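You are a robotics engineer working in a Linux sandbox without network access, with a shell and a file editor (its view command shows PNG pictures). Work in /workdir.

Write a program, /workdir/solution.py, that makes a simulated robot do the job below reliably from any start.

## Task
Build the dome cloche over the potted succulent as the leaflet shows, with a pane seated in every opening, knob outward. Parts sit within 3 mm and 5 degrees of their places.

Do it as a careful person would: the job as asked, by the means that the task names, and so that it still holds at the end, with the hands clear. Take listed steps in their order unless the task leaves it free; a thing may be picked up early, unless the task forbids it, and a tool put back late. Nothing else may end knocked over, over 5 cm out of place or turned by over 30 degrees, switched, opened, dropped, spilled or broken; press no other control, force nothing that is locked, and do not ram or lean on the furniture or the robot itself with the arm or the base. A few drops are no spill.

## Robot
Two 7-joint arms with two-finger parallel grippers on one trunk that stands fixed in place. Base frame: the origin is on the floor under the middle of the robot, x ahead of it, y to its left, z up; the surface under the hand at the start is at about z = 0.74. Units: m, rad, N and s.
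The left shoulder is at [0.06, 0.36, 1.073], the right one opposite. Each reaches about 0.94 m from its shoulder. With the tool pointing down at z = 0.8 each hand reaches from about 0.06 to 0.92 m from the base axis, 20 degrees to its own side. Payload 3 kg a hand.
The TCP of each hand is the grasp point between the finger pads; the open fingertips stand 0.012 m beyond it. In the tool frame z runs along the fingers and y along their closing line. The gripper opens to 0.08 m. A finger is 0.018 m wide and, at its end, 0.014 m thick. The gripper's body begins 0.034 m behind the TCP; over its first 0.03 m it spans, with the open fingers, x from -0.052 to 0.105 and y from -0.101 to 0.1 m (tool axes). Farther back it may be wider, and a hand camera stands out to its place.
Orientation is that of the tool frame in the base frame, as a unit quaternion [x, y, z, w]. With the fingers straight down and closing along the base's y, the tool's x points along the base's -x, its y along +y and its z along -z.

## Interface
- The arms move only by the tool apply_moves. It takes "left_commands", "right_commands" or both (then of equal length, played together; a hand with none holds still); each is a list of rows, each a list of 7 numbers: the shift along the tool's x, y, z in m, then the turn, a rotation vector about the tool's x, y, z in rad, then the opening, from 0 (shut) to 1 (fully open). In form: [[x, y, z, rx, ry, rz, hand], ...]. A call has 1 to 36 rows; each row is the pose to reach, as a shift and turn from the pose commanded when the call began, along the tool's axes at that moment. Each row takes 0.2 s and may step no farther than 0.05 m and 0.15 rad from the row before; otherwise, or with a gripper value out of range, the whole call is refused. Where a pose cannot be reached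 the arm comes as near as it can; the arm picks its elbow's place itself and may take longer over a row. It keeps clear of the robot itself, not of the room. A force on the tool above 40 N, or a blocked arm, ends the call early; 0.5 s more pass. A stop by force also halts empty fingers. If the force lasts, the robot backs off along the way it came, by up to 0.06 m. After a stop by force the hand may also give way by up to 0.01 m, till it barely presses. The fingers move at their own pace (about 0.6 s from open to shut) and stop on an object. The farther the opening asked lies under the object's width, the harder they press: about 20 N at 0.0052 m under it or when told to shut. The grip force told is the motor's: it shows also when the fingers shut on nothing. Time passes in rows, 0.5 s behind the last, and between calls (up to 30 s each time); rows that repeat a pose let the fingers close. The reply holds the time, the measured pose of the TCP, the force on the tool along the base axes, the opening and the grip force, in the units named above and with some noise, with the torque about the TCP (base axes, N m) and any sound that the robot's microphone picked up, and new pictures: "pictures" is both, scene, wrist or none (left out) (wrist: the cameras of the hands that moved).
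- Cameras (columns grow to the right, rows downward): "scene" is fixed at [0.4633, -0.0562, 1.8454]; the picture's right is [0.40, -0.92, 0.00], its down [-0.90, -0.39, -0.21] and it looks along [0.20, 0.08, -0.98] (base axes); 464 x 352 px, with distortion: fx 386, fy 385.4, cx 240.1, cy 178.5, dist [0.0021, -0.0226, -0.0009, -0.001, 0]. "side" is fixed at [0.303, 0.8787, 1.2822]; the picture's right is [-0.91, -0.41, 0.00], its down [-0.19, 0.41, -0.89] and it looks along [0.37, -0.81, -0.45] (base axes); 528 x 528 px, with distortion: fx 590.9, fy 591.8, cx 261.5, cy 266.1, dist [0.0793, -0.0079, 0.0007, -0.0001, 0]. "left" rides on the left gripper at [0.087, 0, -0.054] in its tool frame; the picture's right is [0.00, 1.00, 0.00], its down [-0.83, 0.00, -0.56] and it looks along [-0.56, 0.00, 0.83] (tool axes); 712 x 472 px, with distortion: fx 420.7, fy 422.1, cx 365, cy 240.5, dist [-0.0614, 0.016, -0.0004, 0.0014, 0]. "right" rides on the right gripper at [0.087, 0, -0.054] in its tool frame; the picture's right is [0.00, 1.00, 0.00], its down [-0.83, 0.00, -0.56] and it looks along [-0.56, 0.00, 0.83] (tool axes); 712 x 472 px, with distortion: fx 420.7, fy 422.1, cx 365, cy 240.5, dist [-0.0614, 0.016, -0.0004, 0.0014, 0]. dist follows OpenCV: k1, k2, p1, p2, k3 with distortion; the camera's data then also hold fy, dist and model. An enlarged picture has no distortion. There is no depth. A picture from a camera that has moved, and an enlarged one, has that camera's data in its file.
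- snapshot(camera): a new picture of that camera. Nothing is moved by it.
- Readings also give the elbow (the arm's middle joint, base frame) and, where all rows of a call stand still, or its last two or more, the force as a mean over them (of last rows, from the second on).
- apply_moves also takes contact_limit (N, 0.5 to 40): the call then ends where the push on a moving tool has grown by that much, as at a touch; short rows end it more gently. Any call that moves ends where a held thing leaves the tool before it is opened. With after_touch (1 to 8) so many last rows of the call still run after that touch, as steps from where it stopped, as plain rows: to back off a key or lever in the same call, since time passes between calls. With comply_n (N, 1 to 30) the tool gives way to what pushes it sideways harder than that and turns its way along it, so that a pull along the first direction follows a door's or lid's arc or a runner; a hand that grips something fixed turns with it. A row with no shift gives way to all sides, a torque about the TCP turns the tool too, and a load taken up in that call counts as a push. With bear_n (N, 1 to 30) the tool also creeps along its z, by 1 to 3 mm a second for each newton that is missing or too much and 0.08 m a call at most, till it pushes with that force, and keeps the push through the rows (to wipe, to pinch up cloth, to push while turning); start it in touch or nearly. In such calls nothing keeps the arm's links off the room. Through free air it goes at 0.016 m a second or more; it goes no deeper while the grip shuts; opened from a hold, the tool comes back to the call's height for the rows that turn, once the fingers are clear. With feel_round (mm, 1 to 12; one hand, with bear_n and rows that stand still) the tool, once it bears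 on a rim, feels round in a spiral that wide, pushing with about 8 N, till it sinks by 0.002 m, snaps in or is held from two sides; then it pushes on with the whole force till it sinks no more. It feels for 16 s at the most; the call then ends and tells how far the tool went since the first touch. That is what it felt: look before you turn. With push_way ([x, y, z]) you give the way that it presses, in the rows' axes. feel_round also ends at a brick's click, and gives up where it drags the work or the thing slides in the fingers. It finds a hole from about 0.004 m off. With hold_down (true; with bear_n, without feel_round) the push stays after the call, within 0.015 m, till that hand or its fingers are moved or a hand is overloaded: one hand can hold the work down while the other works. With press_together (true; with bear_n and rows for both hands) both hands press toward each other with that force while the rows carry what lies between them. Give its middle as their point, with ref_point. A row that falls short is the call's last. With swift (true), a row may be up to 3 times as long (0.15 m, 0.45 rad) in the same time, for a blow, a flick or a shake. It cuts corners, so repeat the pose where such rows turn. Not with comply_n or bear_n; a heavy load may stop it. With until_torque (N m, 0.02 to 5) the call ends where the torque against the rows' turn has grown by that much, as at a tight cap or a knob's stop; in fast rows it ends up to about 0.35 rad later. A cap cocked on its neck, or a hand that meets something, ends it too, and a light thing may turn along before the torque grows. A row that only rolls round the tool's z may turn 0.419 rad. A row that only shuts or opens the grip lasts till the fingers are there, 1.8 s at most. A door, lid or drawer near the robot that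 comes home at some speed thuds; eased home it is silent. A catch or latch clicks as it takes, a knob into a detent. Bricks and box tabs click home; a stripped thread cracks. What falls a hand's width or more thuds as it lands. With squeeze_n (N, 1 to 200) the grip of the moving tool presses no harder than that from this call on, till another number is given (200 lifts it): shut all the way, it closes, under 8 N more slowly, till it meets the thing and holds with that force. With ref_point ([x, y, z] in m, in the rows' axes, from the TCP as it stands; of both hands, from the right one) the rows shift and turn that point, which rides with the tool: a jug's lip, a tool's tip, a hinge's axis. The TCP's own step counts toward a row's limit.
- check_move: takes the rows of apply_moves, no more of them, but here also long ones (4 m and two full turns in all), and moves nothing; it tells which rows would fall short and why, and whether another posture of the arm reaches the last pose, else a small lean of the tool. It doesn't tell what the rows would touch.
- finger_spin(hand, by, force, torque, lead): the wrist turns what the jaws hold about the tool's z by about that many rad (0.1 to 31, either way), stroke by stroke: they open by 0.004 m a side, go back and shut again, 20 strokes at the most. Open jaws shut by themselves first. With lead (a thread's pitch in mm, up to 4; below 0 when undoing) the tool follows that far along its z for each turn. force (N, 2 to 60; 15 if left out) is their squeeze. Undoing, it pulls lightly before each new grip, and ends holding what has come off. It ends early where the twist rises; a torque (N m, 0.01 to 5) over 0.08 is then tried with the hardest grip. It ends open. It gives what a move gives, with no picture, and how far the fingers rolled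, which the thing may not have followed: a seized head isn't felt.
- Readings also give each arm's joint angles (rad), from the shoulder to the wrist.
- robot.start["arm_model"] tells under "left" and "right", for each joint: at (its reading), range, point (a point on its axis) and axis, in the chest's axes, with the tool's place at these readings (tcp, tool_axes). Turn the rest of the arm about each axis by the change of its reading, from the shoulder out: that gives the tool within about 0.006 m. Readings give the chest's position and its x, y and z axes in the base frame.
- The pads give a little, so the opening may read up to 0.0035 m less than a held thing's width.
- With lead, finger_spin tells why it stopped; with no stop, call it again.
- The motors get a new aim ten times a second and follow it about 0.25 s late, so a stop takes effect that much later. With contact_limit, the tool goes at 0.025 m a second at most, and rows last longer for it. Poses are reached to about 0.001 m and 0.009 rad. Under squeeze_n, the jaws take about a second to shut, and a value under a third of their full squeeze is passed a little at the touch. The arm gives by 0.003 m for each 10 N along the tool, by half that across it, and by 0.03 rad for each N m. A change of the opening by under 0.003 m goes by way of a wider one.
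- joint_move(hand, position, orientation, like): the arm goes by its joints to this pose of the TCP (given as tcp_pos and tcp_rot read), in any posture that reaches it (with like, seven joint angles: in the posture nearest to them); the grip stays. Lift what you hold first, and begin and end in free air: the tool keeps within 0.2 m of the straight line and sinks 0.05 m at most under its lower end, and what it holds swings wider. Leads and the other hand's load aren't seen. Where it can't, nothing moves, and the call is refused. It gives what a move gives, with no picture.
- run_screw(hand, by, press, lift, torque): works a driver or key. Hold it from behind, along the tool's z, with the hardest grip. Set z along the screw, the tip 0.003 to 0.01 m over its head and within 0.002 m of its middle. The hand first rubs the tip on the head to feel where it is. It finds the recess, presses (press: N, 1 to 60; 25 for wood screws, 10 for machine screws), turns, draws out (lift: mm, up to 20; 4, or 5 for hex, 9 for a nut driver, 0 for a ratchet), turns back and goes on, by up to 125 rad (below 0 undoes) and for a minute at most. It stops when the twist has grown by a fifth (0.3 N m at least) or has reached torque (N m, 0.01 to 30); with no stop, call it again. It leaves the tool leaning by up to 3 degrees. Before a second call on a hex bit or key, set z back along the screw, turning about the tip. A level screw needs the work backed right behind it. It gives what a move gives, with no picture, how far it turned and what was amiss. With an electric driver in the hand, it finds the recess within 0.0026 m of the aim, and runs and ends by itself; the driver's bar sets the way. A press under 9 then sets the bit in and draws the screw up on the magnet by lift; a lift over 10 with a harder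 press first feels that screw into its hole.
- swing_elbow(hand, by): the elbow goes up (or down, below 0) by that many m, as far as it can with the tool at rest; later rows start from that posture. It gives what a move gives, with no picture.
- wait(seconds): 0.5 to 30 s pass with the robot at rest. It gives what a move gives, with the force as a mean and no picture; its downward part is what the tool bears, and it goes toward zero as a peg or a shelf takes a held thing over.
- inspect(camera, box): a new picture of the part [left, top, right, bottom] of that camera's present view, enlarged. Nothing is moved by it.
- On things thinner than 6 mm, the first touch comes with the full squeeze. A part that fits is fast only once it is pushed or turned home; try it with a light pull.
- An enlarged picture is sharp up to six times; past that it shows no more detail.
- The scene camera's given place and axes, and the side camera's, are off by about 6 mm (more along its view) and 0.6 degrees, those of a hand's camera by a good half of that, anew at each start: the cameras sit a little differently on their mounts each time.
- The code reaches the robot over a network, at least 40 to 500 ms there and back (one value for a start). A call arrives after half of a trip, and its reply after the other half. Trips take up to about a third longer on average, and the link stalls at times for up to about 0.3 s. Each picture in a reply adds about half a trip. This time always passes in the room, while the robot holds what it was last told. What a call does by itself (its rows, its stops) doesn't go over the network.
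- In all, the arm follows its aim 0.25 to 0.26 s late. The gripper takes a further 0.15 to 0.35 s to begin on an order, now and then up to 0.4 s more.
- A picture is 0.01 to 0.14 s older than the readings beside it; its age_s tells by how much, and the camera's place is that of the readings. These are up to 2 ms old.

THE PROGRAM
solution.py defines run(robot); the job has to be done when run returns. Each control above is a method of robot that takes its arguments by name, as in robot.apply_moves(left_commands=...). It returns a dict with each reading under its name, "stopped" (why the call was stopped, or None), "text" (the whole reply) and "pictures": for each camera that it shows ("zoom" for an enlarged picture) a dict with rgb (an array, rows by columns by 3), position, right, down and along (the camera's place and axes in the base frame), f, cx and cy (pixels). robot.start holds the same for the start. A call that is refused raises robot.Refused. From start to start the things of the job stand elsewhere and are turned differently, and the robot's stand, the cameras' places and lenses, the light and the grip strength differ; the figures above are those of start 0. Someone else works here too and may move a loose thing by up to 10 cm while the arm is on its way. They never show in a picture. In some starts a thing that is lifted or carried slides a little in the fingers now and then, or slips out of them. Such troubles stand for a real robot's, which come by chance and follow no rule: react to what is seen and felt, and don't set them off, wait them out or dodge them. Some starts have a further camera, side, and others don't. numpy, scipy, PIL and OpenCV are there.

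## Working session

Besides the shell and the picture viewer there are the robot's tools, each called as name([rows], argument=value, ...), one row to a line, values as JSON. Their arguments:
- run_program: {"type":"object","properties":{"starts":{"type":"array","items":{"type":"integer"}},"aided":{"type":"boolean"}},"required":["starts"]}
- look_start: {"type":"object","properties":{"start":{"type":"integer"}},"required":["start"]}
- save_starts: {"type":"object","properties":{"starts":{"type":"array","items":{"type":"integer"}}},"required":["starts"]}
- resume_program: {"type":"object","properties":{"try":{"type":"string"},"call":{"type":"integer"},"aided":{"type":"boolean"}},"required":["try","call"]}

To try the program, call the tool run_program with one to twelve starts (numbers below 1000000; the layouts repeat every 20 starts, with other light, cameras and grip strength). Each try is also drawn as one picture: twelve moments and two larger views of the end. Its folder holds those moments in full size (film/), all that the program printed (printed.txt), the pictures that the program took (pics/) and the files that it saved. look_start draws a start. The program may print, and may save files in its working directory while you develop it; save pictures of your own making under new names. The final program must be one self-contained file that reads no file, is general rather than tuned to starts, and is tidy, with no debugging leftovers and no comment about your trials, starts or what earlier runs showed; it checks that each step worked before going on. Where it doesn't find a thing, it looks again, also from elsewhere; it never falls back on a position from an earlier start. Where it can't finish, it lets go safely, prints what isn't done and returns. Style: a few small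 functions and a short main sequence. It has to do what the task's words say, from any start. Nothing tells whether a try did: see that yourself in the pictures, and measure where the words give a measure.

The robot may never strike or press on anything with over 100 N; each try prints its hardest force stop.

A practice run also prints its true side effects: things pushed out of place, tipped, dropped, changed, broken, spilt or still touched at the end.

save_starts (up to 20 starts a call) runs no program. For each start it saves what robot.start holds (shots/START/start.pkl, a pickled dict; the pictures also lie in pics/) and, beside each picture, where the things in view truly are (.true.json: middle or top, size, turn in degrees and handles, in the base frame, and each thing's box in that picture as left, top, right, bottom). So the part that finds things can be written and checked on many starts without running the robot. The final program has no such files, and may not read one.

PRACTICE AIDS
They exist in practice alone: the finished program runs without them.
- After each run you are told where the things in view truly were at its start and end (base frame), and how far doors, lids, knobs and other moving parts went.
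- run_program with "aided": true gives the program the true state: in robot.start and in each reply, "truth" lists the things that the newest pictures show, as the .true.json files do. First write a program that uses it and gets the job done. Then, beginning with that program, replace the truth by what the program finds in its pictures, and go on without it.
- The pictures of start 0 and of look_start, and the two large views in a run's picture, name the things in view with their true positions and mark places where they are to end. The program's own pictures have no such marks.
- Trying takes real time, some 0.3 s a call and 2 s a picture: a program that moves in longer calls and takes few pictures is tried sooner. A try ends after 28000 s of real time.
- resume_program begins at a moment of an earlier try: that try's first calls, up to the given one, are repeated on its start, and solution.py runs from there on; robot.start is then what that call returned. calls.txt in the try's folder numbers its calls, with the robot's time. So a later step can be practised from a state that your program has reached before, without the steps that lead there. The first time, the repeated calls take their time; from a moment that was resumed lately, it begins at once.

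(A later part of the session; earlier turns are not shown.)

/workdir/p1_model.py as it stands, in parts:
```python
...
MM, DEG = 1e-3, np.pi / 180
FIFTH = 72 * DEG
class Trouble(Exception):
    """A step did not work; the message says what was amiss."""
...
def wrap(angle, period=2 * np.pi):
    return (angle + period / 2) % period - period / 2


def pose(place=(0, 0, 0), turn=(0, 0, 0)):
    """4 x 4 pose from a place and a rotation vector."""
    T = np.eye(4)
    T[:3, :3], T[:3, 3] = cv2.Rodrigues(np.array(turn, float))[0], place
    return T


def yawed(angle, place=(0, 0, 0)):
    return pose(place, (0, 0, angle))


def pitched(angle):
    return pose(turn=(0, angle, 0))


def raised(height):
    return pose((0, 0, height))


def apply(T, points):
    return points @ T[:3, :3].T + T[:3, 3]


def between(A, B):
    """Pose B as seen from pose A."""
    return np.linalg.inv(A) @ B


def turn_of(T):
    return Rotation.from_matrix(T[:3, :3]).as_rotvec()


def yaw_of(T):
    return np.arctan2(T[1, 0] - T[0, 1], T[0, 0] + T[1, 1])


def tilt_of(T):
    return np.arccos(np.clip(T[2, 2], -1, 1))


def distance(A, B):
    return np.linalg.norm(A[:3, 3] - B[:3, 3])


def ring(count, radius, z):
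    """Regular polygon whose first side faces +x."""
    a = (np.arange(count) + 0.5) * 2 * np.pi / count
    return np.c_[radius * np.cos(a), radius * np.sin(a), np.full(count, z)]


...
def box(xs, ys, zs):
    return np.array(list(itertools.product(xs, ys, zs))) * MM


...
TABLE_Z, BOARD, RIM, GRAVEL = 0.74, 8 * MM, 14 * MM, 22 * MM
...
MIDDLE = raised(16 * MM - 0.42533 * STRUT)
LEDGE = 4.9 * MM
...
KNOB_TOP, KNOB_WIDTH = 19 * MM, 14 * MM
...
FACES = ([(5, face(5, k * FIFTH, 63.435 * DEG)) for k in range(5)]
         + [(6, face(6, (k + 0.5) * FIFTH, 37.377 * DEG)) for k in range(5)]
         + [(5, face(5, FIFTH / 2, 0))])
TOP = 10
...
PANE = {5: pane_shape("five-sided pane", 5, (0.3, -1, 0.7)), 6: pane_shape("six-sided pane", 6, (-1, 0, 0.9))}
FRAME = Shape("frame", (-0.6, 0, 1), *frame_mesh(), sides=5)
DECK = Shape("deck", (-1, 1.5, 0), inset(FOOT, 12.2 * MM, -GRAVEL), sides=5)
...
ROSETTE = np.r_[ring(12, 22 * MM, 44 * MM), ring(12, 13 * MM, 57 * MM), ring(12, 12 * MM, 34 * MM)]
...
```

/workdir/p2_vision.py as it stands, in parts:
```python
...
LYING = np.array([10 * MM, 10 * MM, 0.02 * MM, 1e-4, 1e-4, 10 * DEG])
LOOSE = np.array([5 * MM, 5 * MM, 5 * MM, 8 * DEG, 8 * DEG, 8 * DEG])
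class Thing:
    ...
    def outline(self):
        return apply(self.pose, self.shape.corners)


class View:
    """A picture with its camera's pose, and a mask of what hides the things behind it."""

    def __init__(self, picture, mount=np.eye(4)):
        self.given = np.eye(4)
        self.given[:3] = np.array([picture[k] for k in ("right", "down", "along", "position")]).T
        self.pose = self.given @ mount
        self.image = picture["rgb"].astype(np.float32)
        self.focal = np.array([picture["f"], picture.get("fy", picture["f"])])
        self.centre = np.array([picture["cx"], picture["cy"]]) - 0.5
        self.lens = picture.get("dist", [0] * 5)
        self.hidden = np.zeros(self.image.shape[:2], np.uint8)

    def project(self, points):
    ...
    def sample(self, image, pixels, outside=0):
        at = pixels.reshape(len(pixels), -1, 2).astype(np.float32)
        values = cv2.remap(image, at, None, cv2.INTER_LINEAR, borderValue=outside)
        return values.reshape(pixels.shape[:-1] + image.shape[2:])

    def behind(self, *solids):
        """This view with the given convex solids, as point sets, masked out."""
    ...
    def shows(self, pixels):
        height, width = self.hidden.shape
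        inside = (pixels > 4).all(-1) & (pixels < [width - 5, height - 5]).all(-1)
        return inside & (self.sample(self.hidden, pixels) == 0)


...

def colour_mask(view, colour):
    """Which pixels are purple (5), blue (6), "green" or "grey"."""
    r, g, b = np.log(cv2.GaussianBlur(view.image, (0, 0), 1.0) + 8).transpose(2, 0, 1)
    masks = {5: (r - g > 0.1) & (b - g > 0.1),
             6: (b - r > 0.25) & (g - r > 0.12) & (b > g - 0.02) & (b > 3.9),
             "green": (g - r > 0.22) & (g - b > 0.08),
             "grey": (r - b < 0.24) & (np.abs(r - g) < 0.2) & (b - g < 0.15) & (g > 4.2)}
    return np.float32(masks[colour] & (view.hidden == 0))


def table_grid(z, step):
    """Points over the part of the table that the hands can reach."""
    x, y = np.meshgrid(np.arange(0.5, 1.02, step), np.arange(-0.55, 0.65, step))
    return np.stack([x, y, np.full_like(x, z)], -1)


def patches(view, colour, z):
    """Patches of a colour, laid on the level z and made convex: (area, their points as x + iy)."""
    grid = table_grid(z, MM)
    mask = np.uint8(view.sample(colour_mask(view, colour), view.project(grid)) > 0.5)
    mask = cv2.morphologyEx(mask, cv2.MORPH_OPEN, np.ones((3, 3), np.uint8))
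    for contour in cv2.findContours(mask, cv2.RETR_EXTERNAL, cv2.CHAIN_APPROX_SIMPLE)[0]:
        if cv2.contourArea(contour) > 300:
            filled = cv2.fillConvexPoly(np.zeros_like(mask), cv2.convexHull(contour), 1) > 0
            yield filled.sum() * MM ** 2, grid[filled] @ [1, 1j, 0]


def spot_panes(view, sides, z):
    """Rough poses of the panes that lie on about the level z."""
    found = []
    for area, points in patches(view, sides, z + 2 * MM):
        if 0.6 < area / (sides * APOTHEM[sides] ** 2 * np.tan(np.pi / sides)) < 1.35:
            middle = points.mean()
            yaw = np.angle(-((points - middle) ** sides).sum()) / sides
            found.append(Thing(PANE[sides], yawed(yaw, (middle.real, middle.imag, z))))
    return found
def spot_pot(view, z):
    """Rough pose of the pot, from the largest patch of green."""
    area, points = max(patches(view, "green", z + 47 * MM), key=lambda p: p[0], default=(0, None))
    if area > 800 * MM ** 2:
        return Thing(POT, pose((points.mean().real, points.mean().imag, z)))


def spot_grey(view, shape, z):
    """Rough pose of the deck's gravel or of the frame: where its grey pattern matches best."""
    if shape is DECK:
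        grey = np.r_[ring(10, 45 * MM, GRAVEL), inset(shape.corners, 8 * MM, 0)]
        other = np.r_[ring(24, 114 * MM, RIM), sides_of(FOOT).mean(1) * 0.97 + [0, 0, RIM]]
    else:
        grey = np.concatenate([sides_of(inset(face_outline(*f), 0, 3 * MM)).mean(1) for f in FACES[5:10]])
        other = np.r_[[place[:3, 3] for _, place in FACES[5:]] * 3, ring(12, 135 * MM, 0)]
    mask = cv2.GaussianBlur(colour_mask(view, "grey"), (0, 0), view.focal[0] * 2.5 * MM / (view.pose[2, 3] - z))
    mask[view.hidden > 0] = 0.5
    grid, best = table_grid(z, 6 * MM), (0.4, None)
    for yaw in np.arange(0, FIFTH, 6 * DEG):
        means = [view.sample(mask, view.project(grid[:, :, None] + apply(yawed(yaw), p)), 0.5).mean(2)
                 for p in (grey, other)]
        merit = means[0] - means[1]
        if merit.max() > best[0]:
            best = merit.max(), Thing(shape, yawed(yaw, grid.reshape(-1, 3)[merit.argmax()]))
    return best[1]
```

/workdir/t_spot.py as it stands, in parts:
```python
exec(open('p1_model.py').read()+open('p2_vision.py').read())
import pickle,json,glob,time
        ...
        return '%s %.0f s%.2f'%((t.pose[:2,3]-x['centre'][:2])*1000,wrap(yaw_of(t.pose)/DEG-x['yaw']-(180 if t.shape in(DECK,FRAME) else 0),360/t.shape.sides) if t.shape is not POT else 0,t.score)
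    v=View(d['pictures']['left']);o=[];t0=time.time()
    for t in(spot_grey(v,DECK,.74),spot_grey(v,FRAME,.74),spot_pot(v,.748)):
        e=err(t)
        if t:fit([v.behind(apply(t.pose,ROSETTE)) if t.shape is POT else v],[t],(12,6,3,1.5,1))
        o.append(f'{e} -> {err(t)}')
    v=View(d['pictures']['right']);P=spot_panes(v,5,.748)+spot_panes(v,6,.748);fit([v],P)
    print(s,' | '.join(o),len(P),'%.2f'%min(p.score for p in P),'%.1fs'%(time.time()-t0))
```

```bash
cd /workdir; python3 - <<'E'
s=open('p2_vision.py').read()
s=s.replace('''    def __init__(self, picture, mount=np.eye(4)):
        self.given = np.eye(4)''','''    def __init__(self, picture, mount=np.eye(4), gains=1.0):
        self.given = np.eye(4)''').replace('self.image = picture["rgb"].astype(np.float32)','self.image = np.float32(picture["rgb"] * gains)')
a=s.index('def colour_mask');b=s.index('def patches')
s=s[:a]+'''def table_grid(z, step):
    """Points over the part of the table that the hands can reach."""
    x, y = np.meshgrid(np.arange(0.5, 1.02, step), np.arange(-0.55, 0.65, step))
    return np.stack([x, y, np.full_like(x, z)], -1)


def white_balance(view):
    """Gains that give the table's wood its plain colour."""
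    pixels = view.project(table_grid(TABLE_Z, 10 * MM)[:, 6:-7].reshape(-1, 3))
    colours = np.log(view.sample(view.image, pixels[view.shows(pixels)]) + 8)
    wood = colours[colours[:, 0] - colours[:, 2] > 0.35]
    return np.exp([0.265, 0, -0.295] - np.median(wood - wood[:, 1:2], 0))


def colour_mask(view, colour):
    """Which pixels are purple (5), blue (6), "green" or "grey"."""
    r, g, b = np.log(cv2.GaussianBlur(view.image, (0, 0), 1.0) + 8).transpose(2, 0, 1)
    masks = {5: (r - g > 0.1) & (b - g > 0.1),
             6: (b - r > 0.2) & (g - r > 0.1) & (b > g) & (b > 3.9),
             "green": (g - r > 0.22) & (g - b > 0.08),
             "grey": (np.abs(r - b) < 0.24) & (np.abs(r - g) < 0.2) & (b - g < 0.15) & (g > 4.0)}
    return np.float32(masks[colour] & (view.hidden == 0))


'''+s[b:]
s=s.replace('''for f in FACES[5:10]])
        other = np.r_[[place[:3, 3] for _, place in FACES[5:]] * 3, ring(12, 135 * MM, 0)]''','''for f in FACES[:10]])
        other = np.r_[[place[:3, 3] for _, place in FACES[5:]] * 2, ring(24, 128 * MM, 20 * MM)]''')
open('p2_vision.py','w').write(s)
s=open('t_spot.py').read()
s=s.replace("v=View(d['pictures']['left']);","v=View(d['pictures']['left']);v=View(d['pictures']['left'],gains=white_balance(v));").replace("v=View(d['pictures']['right']);","v=View(d['pictures']['right']);v=View(d['pictures']['right'],gains=white_balance(v));")
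s=s.replace("        if t:fit","        if t:t.freedom=LYING+[0,0,.004,.005,.005,0];fit").replace("spot_pot(v,.748)","")
open('t_spot.py','w').write(s)
E
python3 t_spot.py
cat > p3_motion.py <<'E'
# ---------------------------------------------------------------- moving

DOWN = np.diag([-1.0, 1, -1, 1])         # fingers down, camera toward the robot
CAMERA = pose((87 * MM, 0, -54 * MM)) @ pitched(-34.2 * DEG)
WIDE = 80 * MM
BODY = np.r_[box((-33, 0, 33), range(-102, 103, 17), (-34, -60, -90)),
             box((-52,), (-30, 0, 30), (-55, -90)),
             box((70, 105), (-18, 18), (-34, -70))]


def tool(yaw, tilt=0.0, place=(0, 0, 0)):
    """A tool pose, turned by yaw and then leant so that its camera rises."""
    return yawed(yaw, place) @ pitched(tilt) @ DOWN


def backed(T, way):
    return T @ raised(-way)


def clearance(T, domes=()):
    """Least gap between the hand's body and the table's things, the leaflet and the domes."""
    points = apply(T, BODY)
    gaps = [points[:, 2] - TABLE_Z - BOARD - KNOB_TOP, 0.94 + 0.35 * (points[:, 2] - TABLE_Z) - points[:, 0]]
    gaps += [np.linalg.norm(points - (dome @ MIDDLE)[:3, 3], axis=1) - 0.122 for dome in domes]
    return np.min(gaps)


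class Hand:
    """One arm with its gripper and camera."""

    def __init__(self, robot, name):
        self.robot, self.name = robot, name
        self.side = 1 if name == "left" else -1
        self.shoulder = np.add(robot.start["chest position"], robot.start["arm_model"][name]["point"][0])
        self.mount, self.gains, self.asked = np.eye(4), 1.0, WIDE
        self.read(robot.start)

    def read(self, reply):
        self.reply = reply
        self.pose = pose(reply[self.name + "_tcp_pos"], Rotation.from_quat(reply[self.name + "_tcp_rot"]).as_rotvec())
        self.opening = reply[self.name + "_opening"]

    def wrist_yaw(self, T):
        """The tool's yaw, unwrapped about the middle of the wrist's range, and how far it is from that."""
        x, y = T[:2, 3] - self.shoulder[:2]
        middle = np.arctan2(y, x) - self.side * 45 * DEG
        off = wrap(yaw_of(T @ DOWN) - middle)
        return middle + off, abs(off)

    def slack(self, T):
        """How far the arm is from being stretched at T; below 0 where T is out of reach."""
        to_shoulder = apply(np.linalg.inv(backed(T, 0.207)), self.shoulder)
        stretch = np.hypot(np.hypot(*to_shoulder[:2]) - 0.088, to_shoulder[2])
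        return 0.714 - stretch if self.wrist_yaw(T)[1] < 154 * DEG else -1.0

    def line(self, A, B, step):
        """Poses from A to B; the wrist turns the way that stays within its range."""
        start, end = self.wrist_yaw(A)[0], self.wrist_yaw(B)[0]
        lean = yawed(-start) @ A
        swing = turn_of(between(lean, yawed(-end) @ B))
        count = int(max(distance(A, B) / step, (abs(end - start) + np.linalg.norm(swing)) / 0.135)) + 1
        poses = []
        for share in np.arange(1, count + 1) / count:
            T = yawed(start + share * (end - start)) @ lean @ pose(turn=share * swing)
            T[:3, 3] = A[:3, 3] + share * (B[:3, 3] - A[:3, 3])
            poses.append(T)
        return poses

    def path(self, waypoints, step=40 * MM):
        return [T for A, B in zip([self.pose, *waypoints], waypoints) for T in self.line(A, B, step)]

    def play(self, poses, **options):
        """Run the poses as rows, and tell whether nothing stopped them."""
        for first in range(0, len(poses), 36):
            relative = [between(self.pose, T) for T in poses[first:first + 36]]
            rows = [[*map(float, T[:3, 3]), *map(float, turn_of(T)), self.asked / WIDE] for T in relative]
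            last = first + 36 >= len(poses)
            self.read(self.robot.apply_moves(**{self.name + "_commands": rows}, **(options if last else {})))
            if self.reply["stopped"]:
                return False
            if distance(self.pose, poses[first + len(rows) - 1]) > 7 * MM:
                raise Trouble(f"the {self.name} arm fell short")
        return True

    def move(self, *waypoints, opening=None, step=40 * MM, look=False):
        """Go through the waypoints; with look, return a view from the last."""
        self.asked = self.asked if opening is None else opening
        poses = self.path(waypoints, step)
        if not self.play(poses + poses[-1:] * (2 if look else 1), **({"pictures": "wrist"} if look else {})):
            raise Trouble(f"the {self.name} hand was stopped: {self.reply['stopped']}")
        return self.view(self.reply) if look else None

    def travel(self, goal, domes, **options):
        """Move to the goal by the lowest way on which the hand's body stays clear."""
        needed = min(10 * MM, clearance(self.pose, domes), clearance(goal, domes)) - MM
        for level in np.arange(TABLE_Z, 1.0, 30 * MM):
            ways = [raised(level - T[2, 3]) @ T for T in (self.pose, goal) if T[2, 3] < level] + [goal]
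            if all(clearance(T, domes) > needed for T in self.path(ways, 20 * MM)):
                break
        return self.move(*ways, **options)

    def settle(self, goal, step=20 * MM):
        """Move to the goal and take out the arm's small error."""
        for _ in range(4):
            self.move(goal, step=step)
            if distance(self.pose, goal) < 0.4 * MM and np.linalg.norm(turn_of(between(self.pose, goal))) < 0.006:
                return

    def press(self, goal, force):
        """Creep toward the goal until something pushes back with the force."""
        self.play(self.path([goal], 1.5 * MM), contact_limit=force)

    def grip(self, opening):
        self.asked = opening
        self.play([self.pose] * 2)

    def fingers(self):
        """The two fingers, each as a tip and a shank."""
        gap = self.opening / 2 / MM
        parts = [box((-10, 10), (gap - 2, gap + 15), (-12, 13)),
                 np.r_[box((-11, 11), (gap, gap + 16), (-8,)), box((-12, 12), (gap + 1, gap + 28), (-40,))]]
        return [apply(self.pose, part * [1, sign, 1]) for part in parts for sign in (1, -1)]

    def view(self, reply=None):
        """The view in the reply, or a new one, with the fingers masked out."""
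        reply = reply or self.robot.snapshot(camera=self.name)
        return View(reply["pictures"][self.name], self.mount, self.gains).behind(*self.fingers())

    def outlook(self, point, yaw, tilt, away):
        """The tool pose nearest to the given one in which the camera looks at the point."""
        for less in np.arange(0, 60, 5) * DEG:
            for lean in (tilt - less, tilt + less):
                T = tool(yaw, lean)
                T[:3, 3] = point - apply(T @ CAMERA, np.array([0, 0, away]))
                if self.slack(T) > 10 * MM:
                    return T
        raise Trouble(f"the {self.name} hand cannot get a view of {np.round(point, 2)}")


E
cat > p4_job.py <<'E'
# ---------------------------------------------------------------- the job

SERVE = 176 * DEG                        # the way an opening should face for the right hand
FARTHEST = 0.77                          # the deck's x, at most, while it is worked on
PINCH = pose((29 * MM, 0, 2 * MM))


def seat(dome, index):
    """Where a pane sits in an opening."""
    return dome @ FACES[index][1] @ raised(-LEDGE)


def nearest_turn(T, sides, guide):
    """The pose among the symmetric turns of T that is turned most like the guide."""
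    period = 2 * np.pi / sides
    return T @ yawed(period * np.round(yaw_of(between(T, guide)) / period))


class Job:
    def __init__(self, robot):
        self.robot = robot
        self.left, self.right = Hand(robot, "left"), Hand(robot, "right")
        self.table = TABLE_Z
        self.deck = self.frame = self.pot = self.home = None
        self.panes, self.glazed = [], []

    def domes(self):
        return [self.frame.pose] if self.frame else []

    def look(self, hand, point, yaw, tilt, away):
        return hand.travel(hand.outlook(np.array(point), yaw, tilt, away), self.domes(), look=True)

    def park(self, hand):
        yaw = 150 * DEG if hand is self.right else 0
        hand.travel(tool(yaw, 0, (0.62, hand.side * 0.33 + 0.09, 0.97)), self.domes())

    def calibrate(self, hand, first, things):
        middle = np.mean([t.pose[:3, 3] for t in things], 0) + [0, 0, 0.04 * (hand is self.left)]
        views = [first] + [self.look(hand, middle, yaw * DEG, tilt * DEG, 0.3)
                           for yaw, tilt in ((60 * hand.side, 0), (-60 * hand.side, 20), (-170 * hand.side, 25))]
        self.table += fit(views, things, (12, 8, 4, 2, 2, 1.2, 0.8), calibrate=True)
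        hand.mount = between(views[0].given, views[0].pose)

    def survey(self):
        view = self.look(self.left, (0.75, 0.25, TABLE_Z), 0, 15 * DEG, 0.45)
        self.left.gains = white_balance(view)
        view = self.left.view(self.left.reply)
        self.deck, self.frame = spot_grey(view, DECK, self.table), spot_grey(view, FRAME, self.table)
        self.calibrate(self.left, view, [self.frame])
        view = self.look(self.left, self.deck.pose[:3, 3], -60 * DEG, 10 * DEG, 0.3)
        fit([view], [self.deck], (12, 6, 3, 2))
        self.home = self.deck.pose
        self.park(self.left)
        view = self.look(self.right, (0.76, -0.17, TABLE_Z), 0, 15 * DEG, 0.42)
        self.right.gains = white_balance(view)
        view = self.right.view(self.right.reply)
        self.panes = [p for sides in (5, 6) for p in spot_panes(view, sides, self.table + BOARD)]
        self.pot = spot_pot(view, self.table + BOARD)
        self.calibrate(self.right, view, self.panes)

    def place_deck(self):
        hand, hole = self.left, self.deck.pose[:3, 3] + [0, 0, RIM + 14.5 * MM]
        pull = FARTHEST - hole[0]
        if pull < -5 * MM:
            start = tool(0, -10 * DEG, hole)
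            hand.travel(raised(0.03) @ start, self.domes(), opening=0)
            hand.move(start, step=10 * MM)
            hand.move(pose((pull - 14 * MM, 0, 0)) @ start, step=8 * MM)
            hand.move(pose((pull, 0, 0)) @ start, pose((pull, 0, 0.04)) @ start, step=15 * MM)
            self.deck.pose = pose((pull, 0, 0)) @ self.deck.pose
            fit([self.look(hand, self.deck.pose[:3, 3], 0, 10 * DEG, 0.3)], [self.deck], (12, 6, 3, 2))
            self.park(hand)

    def place_pot(self):
        hand, pot = self.right, self.pot
        hold = tool(195 * DEG, 30 * DEG, (0, 0, 31 * MM))
        view = hand.travel(backed(pot.pose @ hold, 0.06), self.domes(), opening=WIDE, look=True)
        fit([view.behind(apply(pot.pose, ROSETTE))], [pot], (10, 5, 3, 2))
        pot.pose = pose(pot.pose[:3, 3])
        hand.settle(pot.pose @ hold)
        hand.grip(0)
        held = between(hand.pose, pot.pose)
        goal = pose(self.deck.pose[:3, 3]) @ raised(RIM)
        hand.move(raised(0.028) @ hand.pose, step=15 * MM)
        view = hand.move(raised(0.02) @ goal @ np.linalg.inv(held), step=25 * MM, look=True)
        pot.pose, pot.freedom = hand.pose @ held, LOOSE
        fit([view.behind(apply(pot.pose, ROSETTE))], [pot], (6, 3, 2, 2))
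        fit([view.behind(pot.outline(), apply(pot.pose, ROSETTE))], [self.deck], (8, 4, 2, 2))
        held = between(hand.pose, pot.pose)
        goal = pose(self.deck.pose[:3, 3]) @ raised(RIM)
        hand.settle(raised(0.01) @ goal @ np.linalg.inv(held))
        hand.press(raised(-0.003) @ goal @ np.linalg.inv(held), 3)
        pot.pose = hand.pose @ held
        hand.grip(WIDE)
        view = hand.move(backed(hand.pose, 0.07), look=True)
        fit([view.behind(apply(pot.pose, ROSETTE))], [pot], (6, 3, 2, 2))
        self.park(hand)

    def pinch(self, goal):
        """Close the left hand on a strut of the top opening, chosen so that the frame can be taken to the goal."""
        hand, options = self.left, []
        for k, half in itertools.product(range(5), (-1, 1)):
            if 5 + k not in self.glazed:
                hold = FACES[TOP][1] @ yawed(k * FIFTH) @ tool(half * 90 * DEG, 0, (29.5 * MM, 0, -7 * MM))
                start, end = self.frame.pose @ hold, goal @ hold
                turn = hand.wrist_yaw(end)[0] - hand.wrist_yaw(start)[0]
                if min(hand.slack(start), hand.slack(end)) > 0 and abs(turn) < np.pi:
                    options.append((hand.wrist_yaw(start)[1] + hand.wrist_yaw(end)[1] - 10 * hand.slack(end), len(options), hold))
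        hold = min(options)[2]
        view = hand.travel(backed(self.frame.pose @ hold, 0.09), self.domes(), opening=30 * MM, look=True)
        fit([view], [self.frame], (10, 5, 2, 1.2, 0.8))
        hand.move(backed(self.frame.pose @ hold, 0.025), self.frame.pose @ hold, step=20 * MM)
        hand.grip(0)
        return between(hand.pose, self.frame.pose)

    def place_frame(self):
        hand, frame = self.left, self.frame
        goal = nearest_turn(self.deck.pose @ raised(RIM), 5, frame.pose)
        held = self.pinch(goal)
        over = raised(0.07) @ goal @ np.linalg.inv(held)
        hand.move(raised(over[2, 3] - hand.pose[2, 3]) @ hand.pose, over, step=20 * MM)
        view = hand.move(raised(-0.035) @ over, step=15 * MM, look=True)
        frame.pose, frame.freedom = hand.pose @ held, LOOSE
        fit([view], [frame], (6, 3, 1.5, 1, 0.8))
        fit([view.behind(*apply(frame.pose, FRAME.quads))], [self.deck], (6, 3, 2, 2))
        held = between(hand.pose, frame.pose)
        goal = nearest_turn(self.deck.pose @ raised(RIM), 5, frame.pose)
        hand.settle(raised(0.011) @ goal @ np.linalg.inv(held))
        hand.press(raised(-0.003) @ goal @ np.linalg.inv(held), 4)
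        hand.grip(30 * MM)
        frame.pose = goal
        view = hand.move(backed(hand.pose, 0.09), look=True)
        fit([view], [frame], (6, 3, 1.5, 1, 0.8))
        frame.pose, frame.freedom = yawed(yaw_of(frame.pose), (*frame.pose[:2, 3], self.table + RIM)), LYING

    def turn_to(self, yaw):
        hand, frame = self.left, self.frame
        goal = yawed(yaw, (min(self.home[0, 3], FARTHEST), self.home[1, 3], frame.pose[2, 3]))
        held = self.pinch(goal)
        start, turn = frame.pose, wrap(yaw - yaw_of(frame.pose))
        shares = np.linspace(0, 1, int(abs(turn) / 0.07) + 4)[1:]
        hand.play([pose(s * (goal - start)[:3, 3]) @ start @ yawed(s * turn) @ np.linalg.inv(held) for s in [*shares, 1, 1]])
        frame.pose = hand.pose @ held
        frame.pose = yawed(yaw_of(frame.pose), (*frame.pose[:2, 3], start[2, 3]))
        hand.grip(30 * MM)
        view = hand.move(backed(hand.pose, 0.12), look=True)
        fit([view], [frame], (12, 8, 4, 2, 1.2, 0.8))
        self.park(hand)

    def plan_pane(self, index):
        hand, sides, options = self.right, FACES[index][0], []
        period = 2 * np.pi / sides
        for pane in (p for p in self.panes if p.shape.sides == sides):
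            for k, twist, lean in itertools.product(range(sides), (0, -12, 12, -24, 24), (0, 8, 15, 22)):
                hold = tool(twist * DEG, lean * DEG, (0, 0, 17 * MM + 0.06 * MM * lean))
                start = pane.pose @ yawed(k * period)
                for m in range(sides if index == TOP else 1):
                    goal = seat(self.frame.pose, index) @ yawed(m * period)
                    slack = min(hand.slack(start @ hold), hand.slack(goal @ hold), hand.slack(backed(goal @ hold, 0.03)))
                    if slack > 0:
                        gap = min(clearance(start @ hold, self.domes()), clearance(goal @ hold))
                        off = hand.wrist_yaw(start @ hold)[0] - hand.wrist_yaw(goal @ hold)[0]
                        cost = lean + abs(twist) / 2 + abs(off) * 8 - 600 * (min(slack, 0.02) + min(gap, 0.02)) + 30 * pane.pose[0, 3]
                        if gap > 4 * MM:
                            options.append((cost, len(options), pane, start, hold, m))
        if not options:
            raise Trouble(f"no {PANE[sides].name} is within reach")
        return min(options)[2:]

    def glaze(self, index):
        hand, sides = self.right, FACES[index][0]
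        pane, pane.pose, hold, m = self.plan_pane(index)
        view = hand.travel(backed(pane.pose @ hold, 0.06), self.domes(), opening=36 * MM, look=True)
        fit([view], [pane], (6, 3, 1.5, 1))
        hand.settle(pane.pose @ hold)
        hand.grip(0)
        self.panes.remove(pane)
        held = between(hand.pose, pane.pose)
        goal = seat(self.frame.pose, index) @ yawed(m * FIFTH)
        hand.move(raised(0.035) @ hand.pose, step=20 * MM)
        hand.travel(goal @ raised(0.06) @ np.linalg.inv(held), self.domes(), step=30 * MM)
        view = hand.move(goal @ raised(0.025) @ np.linalg.inv(held), step=20 * MM, look=True)
        pane.pose, pane.freedom = hand.pose @ held, LOOSE
        fit([view], [pane], (4, 2, 1, 1))
        fit([view.behind(pane.outline())], [self.frame], (1.5, 1, 0.8))
        held = between(hand.pose, pane.pose)
        goal = seat(self.frame.pose, index) @ yawed(m * FIFTH)
        hand.settle(goal @ raised(0.007) @ np.linalg.inv(held))
        hand.press(goal @ raised(-0.003) @ np.linalg.inv(held), 3)
        pane.pose = hand.pose @ held
        print("seat error", np.round(between(goal, pane.pose)[:3, 3] / MM, 2), np.round(turn_of(between(goal, pane.pose)) / DEG, 2))
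        hand.grip(32 * MM)
        view = hand.move(backed(hand.pose, 0.06), step=20 * MM, look=True)
        fit([view], [pane], (3, 2, 1, 1))
        print("seen error", np.round(between(goal, pane.pose)[:3, 3] / MM, 2), np.round(turn_of(between(goal, pane.pose)) / DEG, 2))
        self.glazed.append(index)


def run(robot):
    job = Job(robot)
    job.survey()
    job.place_deck()
    job.place_pot()
    job.place_frame()
    first = int(np.round((SERVE - yaw_of(job.frame.pose)) / FIFTH))
    for k in range(2):
        index = (first - k) % 5
        job.turn_to(SERVE - index * FIFTH)
        job.glaze(index)
        job.park(job.right)
E
cat > dev_tail.py <<'E'


# ======== development logging
import pickle, time, sys, traceback
np.set_printoptions(precision=1, suppress=True, linewidth=200)
_fit, _play, _run, _n = fit, Hand.play, run, [0]
_last = [None]
def _p(T): return "%s yaw %.1f tilt %.1f" % (T[:3, 3] / MM, yaw_of(T) / DEG, tilt_of(T) / DEG)
def fit(views, things, spans=(8, 4, 2, 1), calibrate=False, **kw):
    before = [t.pose for t in things]
    rec = dict(views=[dict(v.__dict__, image=cv2.imencode('.png', np.uint8(np.clip(v.image, 0, 255)))[1], hidden=cv2.imencode('.png', v.hidden)[1]) for v in views],
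               things=[(t.shape.name, t.pose, t.freedom) for t in things], spans=spans, calibrate=calibrate, kw=kw)
    t0 = time.time(); out = _fit(views, things, spans, calibrate, **kw); _n[0] += 1
    rec['after'] = [t.pose for t in things]
    pickle.dump(rec, open('fit%03d.pkl' % _n[0], 'wb'))
    for t, b in list(zip(things, before))[:2]:
        d = between(b, t.pose)
        print("  FIT %d %s %s s%.2f moved %s %s (%s %.1fs)" % (_n[0], t.shape.name, _p(t.pose), t.score, d[:3, 3] / MM, turn_of(d) / DEG, sys._getframe(1).f_code.co_name, time.time() - t0))
    if calibrate:
        m = between(views[0].given, views[0].pose); print("  MOUNT", m[:3, 3] / MM, turn_of(m) * 1000, "table %.2f" % (out / MM), [round(float(t.score), 2) for t in things])
    return out
def _logged(self, poses, **options):
    try:
        return _play(self, poses, **options)
    finally:
        r, n = self.reply, self.name; d = between(poses[-1], self.pose); f = sys._getframe(1); names = []
        while f and len(names) < 3: names.append(f.f_code.co_name); f = f.f_back
        extra = [l for l in r['text'].split('\n') if not l.startswith(('left_', 'right_', 't:', 'chest', 'left joints', 'right joints'))]
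        print("t%.0f %s %s n%d %s err %s %s op %.1f/%.0fN F%s M%s q%s %s" % (r['t'], n[0], '<'.join(names), len(poses), _p(self.pose @ DOWN), d[:3, 3] / MM, turn_of(d) * 1000, self.opening / MM, r[n + '_gripper_force'],
              np.array(r.get(n + '_mean force', r[n + '_force'])), r[n + '_moment'], np.array(r[n + '_joint angles']), ' | '.join(extra)[:260]))
Hand.play = _logged
def run(robot):
    try: _run(robot)
    except Exception: traceback.print_exc(file=sys.stdout)
    print("END")
E
cat > build.sh <<'E'
cat p1_model.py p2_vision.py p3_motion.py p4_job.py > solution.py
[ "$1" = dev ] && cat dev_tail.py >> solution.py
python3 -c "import solution"
E
sh build.sh dev
```

```text
0 [-5.  4.] -1 s0.00 -> [-2.7  3.9] 0 s1.00 | None -> None 12 0.12 2.0s
1 [6. 0.] -2 s0.00 -> [1.  1.7] -0 s1.00 | [ 0. -3.] -1 s0.00 -> [ 1.1 -2.6] 0 s0.58 11 0.25 1.8s
2 [0. 5.] 1 s0.00 -> [-3.2  3.7] -0 s1.00 | [1. 4.] -1 s0.00 -> [-0.6 -0.9] -0 s0.61 11 0.70 1.9s
3 [-2.  1.] 0 s0.00 -> [0.2 1.8] 0 s1.00 | [-7. -4.] 6 s0.00 -> [-0.7 -2.8] -0 s0.57 11 0.50 1.9s
4 [ 3. -1.] 0 s0.00 -> [0.5 0.6] -0 s1.00 | [-3. -4.] 1 s0.00 -> [ 1.  -3.7] -1 s0.60 11 0.50 2.0s
5 [ 3. -3.] -3 s0.00 -> [-3.1 -0.5] 0 s1.00 | [-4. -5.] 2 s0.00 -> [6.1 6.5] -1 s0.45 11 0.50 2.0s
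6 [ 6. -3.] 2 s0.00 -> [ 2.6 -2.3] 0 s1.00 | [ 4. -7.] -1 s0.00 -> [ 5.5 -2.4] -1 s0.45 11 0.60 2.0s
7 [ 9. -4.] -1 s0.00 -> [ 1.9 -1.8] -0 s1.00 | [ 5. -5.] 2 s0.00 -> [ 4.8 -6.3] -0 s0.52 11 0.54 1.8s
8 [-2. -5.] -1 s0.00 -> [-2.1 -0.9] 0 s1.00 | [-3. -7.] -1 s0.00 -> [7.6 1.6] -4 s0.40 11 0.46 1.8s
9 [11. -2.] 0 s0.00 -> [-0.5 -2. ] 0 s1.00 | [ 1. -2.] 2 s0.00 -> [-0.5 -5.3] -0 s0.62 11 0.90 1.7s
10 [1. 2.] 0 s0.00 -> [1.9 1.3] -0 s1.00 | [-1. -7.] -1 s0.00 -> [ 1.3 -3.2] -0 s0.63 11 0.65 2.1s
11 [-1.  0.] -2 s0.00 -> [0.1 1. ] 0 s1.00 | [-3. -5.] -3 s0.00 -> [4.1 7.3] 0 s0.40 10 0.80 1.9s
12 [7. 2.] 1 s0.00 -> [-0.9  3.9] 0 s1.00 | [2. 1.] 2 s0.00 -> [ 1.3 -0.7] -0 s0.52 11 0.33 1.8s
13 [1. 2.] -1 s0.00 -> [-0.6  2.1] 0 s1.00 | [-1. -5.] 0 s0.00 -> [ 1.2 -2.3] -0 s0.55 11 0.90 1.7s
14 [ 1. -1.] -3 s0.00 -> [-3.1  0.7] -0 s0.98 | [ 1. -1.] -1 s0.00 -> [2.8 1.9] -2 s0.43 11 1.00 1.9s
15 [ 5. -2.] -2 s0.00 -> [0.2 0.9] 1 s1.00 | [-12.  -8.] 4 s0.00 -> [-0.9 -3.5] 1 s0.56 12 0.12 2.2s
16 [ 8. -4.] -3 s0.00 -> [-1.7 -0.4] -0 s1.00 | [1. 1.] 3 s0.00 -> [-1.1 -4.5] 0 s0.65 11 0.33 2.0s
17 [-1. -8.] 0 s0.00 -> [-0.6 -5.6] -0 s1.00 | [-10. -17.] 3 s0.00 -> [ 2.3 -9. ] -0 s0.60 11 1.00 2.0s
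18 [-4.  3.] 2 s0.00 -> [-6.2  1.4] -0 s1.00 | [-6. -4.] 0 s0.00 -> [-5.9 -2.9] -0 s0.69 11 1.00 2.0s
19 [16. -4.] 0 s0.00 -> [ 1.4 -0.4] -0 s1.00 | [ 1. -1.] 3 s0.00 -> [ 2.1 -4.7] 0 s0.52 12 0.04 2.0s
```

run_program(starts=[0])

```text
start 0: the program ran to its end; ended at 196 s after 84 calls; force stops 0; side effects: none; picture: runs/004_start0/film.png
truly, at the start (base frame, m): cloche deck middle [0.763, 0.124, 0.751], turned -101.0 degrees; dome frame middle [0.74, 0.389, 0.792], turned -91.0 degrees; potted succulent middle [0.886, -0.114, 0.776], turned 85.0 degrees; five-sided pane middle [0.721, -0.192, 0.757], turned 85.0 degrees; six-sided pane middle [0.65, -0.094, 0.757], turned 122.0 degrees; six-sided pane middle [0.635, -0.272, 0.757], turned 109.0 degrees; six-sided pane middle [0.8, -0.196, 0.757], turned 118.0 degrees; six-sided pane middle [0.871, -0.292, 0.757], turned 115.0 degrees; six-sided pane middle [0.714, -0.278, 0.757], turned 122.0 degrees; five-sided pane middle [0.642, -0.186, 0.757], turned 79.0 degrees; five-sided pane middle [0.729, -0.104, 0.757], turned 88.0 degrees; five-sided pane middle [0.807, -0.11, 0.757], turned 85.0 degrees; five-sided pane middle [0.793, -0.288, 0.757], turned 92.0 degrees; five-sided pane middle [0.878, -0.206, 0.757], turned 79.0 degrees; dome pane board middle [0.761, -0.193, 0.744], turned -95.0 degrees; cloche leaflet middle [1.064, 0.054, 0.873], turned -91.0 degrees
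truly, at the end (base frame, m): cloche deck middle [0.768, 0.114, 0.751], turned -32.0 degrees; dome frame middle [0.765, 0.116, 0.806], turned -31.0 degrees; potted succulent middle [0.768, 0.114, 0.782], turned 158.0 degrees; five-sided pane middle [0.645, 0.136, 0.769], turned 85.0 degrees; six-sided pane middle [0.65, -0.094, 0.757], turned 122.0 degrees; six-sided pane middle [0.635, -0.272, 0.757], turned 109.0 degrees; six-sided pane middle [0.8, -0.196, 0.757], turned 118.0 degrees; six-sided pane middle [0.871, -0.292, 0.757], turned 115.0 degrees; six-sided pane middle [0.714, -0.278, 0.757], turned 122.0 degrees; five-sided pane middle [0.614, 0.158, 0.749], turned 64.0 degrees; five-sided pane middle [0.729, -0.104, 0.757], turned 88.0 degrees; five-sided pane middle [0.807, -0.11, 0.757], turned 85.0 degrees; five-sided pane middle [0.793, -0.288, 0.757], turned 92.0 degrees; five-sided pane middle [0.878, -0.206, 0.757], turned 79.0 degrees; dome pane board middle [0.761, -0.193, 0.744], turned -95.0 degrees
w 166.9 tilt 63.3 err [-0.3 -0.6  0.7] [-0.5 -1.2  2.3] op 13.4/21N F[-0.3  0.1  0.2] M[0.0, -0.03, -0.03] q[ 1.6  1.2 -0.9  1.6 -0.6  0.4 -1.1] 
t182 r move<glaze<run n4 [642.7 144.3 815.4] yaw 166.9 tilt 63.3 err [0.8 0.6 0.7] [-0.5 -1.2  2.3] op 13.4/20N F[ 0.4  0.1 -0.2] M[0.01, 0.01, 0.0] q[ 1.5  1.2 -0.9  1.5 -0.6  0.4 -1.1] 
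  FIT 21 five-sided pane [657.7 141.7 807.7] yaw 167.1 tilt 63.3 s1.00 moved [-0.3 -1.3 -0.5] [-0.1 -0.1  0.3] (glaze 0.0s)
  FIT 22 frame [767.  115.  754.1] yaw 94.4 tilt 0.0 s0.37 moved [-0.7 -0.2 -0. ] [ 0.  -0.  -0.5] (glaze 0.0s)
t183 r move<settle<glaze n2 [655.7 141.8 807.5] yaw 166.6 tilt 63.5 err [-0.3 -0.8 -1.7] [-3.6  1.4 -8.9] op 13.4/20N F[-3.3  0.6  1. ] M[0.01, -0.03, -0.01] q[ 1.4  1.3 -0.9  1.4 -0.6  0.4 -1.2] 
t184 r move<settle<glaze n2 [655.8 141.5 808. ] yaw 166.4 tilt 63.6 err [ 0.2 -0.5 -1.8] [4.7 4.3 1.2] op 13.4/20N F[-4.6  1.7  1.2] M[0.04, -0.03, -0.04] q[ 1.4  1.3 -0.9  1.4 -0.6  0.4 -1.1] 
t186 r move<settle<glaze n2 [656.2 141.9 808. ] yaw 166.2 tilt 63.4 err [ 0.4 -1.  -1.6] [-1.7  0.4 -0.7] op 13.4/20N F[-5.8  1.8  3.8] M[-0.06, -0.05, -0.05] q[ 1.4  1.3 -0.9  1.4 -0.6  0.4 -1.2] 
t187 r move<settle<glaze n2 [656.1 141.7 807.8] yaw 166.2 tilt 63.4 err [ 0.2 -0.8 -1.5] [ 6.8 -0.6  4.5] op 13.4/20N F[-8.6  2.1  6.2] M[-0.1, -0.14, -0.07] q[ 1.4  1.3 -0.9  1.4 -0.6  0.4 -1.1] 
t188 r press<glaze<run n8 [655.6 140.3 807.5] yaw 166.0 tilt 63.3 err [ -0.2   0.7 -11.5] [ 1.1 -2.2  5.7] op 13.4/20N F[-0.6  0.3 -0.4] M[-0.01, 0.01, -0.04] q[ 1.4  1.3 -0.9  1.4 -0.6  0.4 -1.1] stopped in row 2 (right hand): the force on the tool changed by as much as was asked; the commanded pose now lies on the row's line, as far along as the tool got
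seat error [0.2 0.7 8.5] [-0.1 -0.1 -0.3]
t190 r grip<glaze<run n2 [655.8 139.7 807.5] yaw 166.1 tilt 63.3 err [0.2 0.5 0.3] [ 1.   0.1 -1.7] op 31.6/0N F[-0.8  0.5  0.4] M[0.02, 0.01, 0.0] q[ 1.4  1.3 -0.9  1.5 -0.6  0.4 -1.1] 
t192 r move<glaze<run n6 [603.5 151.5 833.8] yaw 166.1 tilt 63.2 err [-0.6  0.8  0.3] [-0.2 -1.7 -0.1] op 32.2/0N F[-0.2  0.   0.2] M[0.02, -0.02, -0.03] q[ 1.6  1.2 -0.9  1.6 -0.7  0.5 -1.1] 
  FIT 23 five-sided pane [668.9 138.  799.2] yaw 161.0 tilt 61.9 s0.10 moved [1.4 0.  1.2] [ 3.1 -1.3 -3.3] (glaze 0.0s)
seen error [1.6 0.7 9.7] [ 3.  -1.5 -3.6]
t196 r move<travel<park n12 [ 618.6 -239.8  971.2] yaw 150.2 tilt 0.1 err [-1.3  0.5 -1.2] [ 0.5  1.9 -3.6] op 32.2/0N F[-0.2  1.2 -0.4] M[-0.01, 0.0, 0.01] q[ 0.7  0.2 -0.5  2.1  0.1  0.9 -2.5] 
END
```

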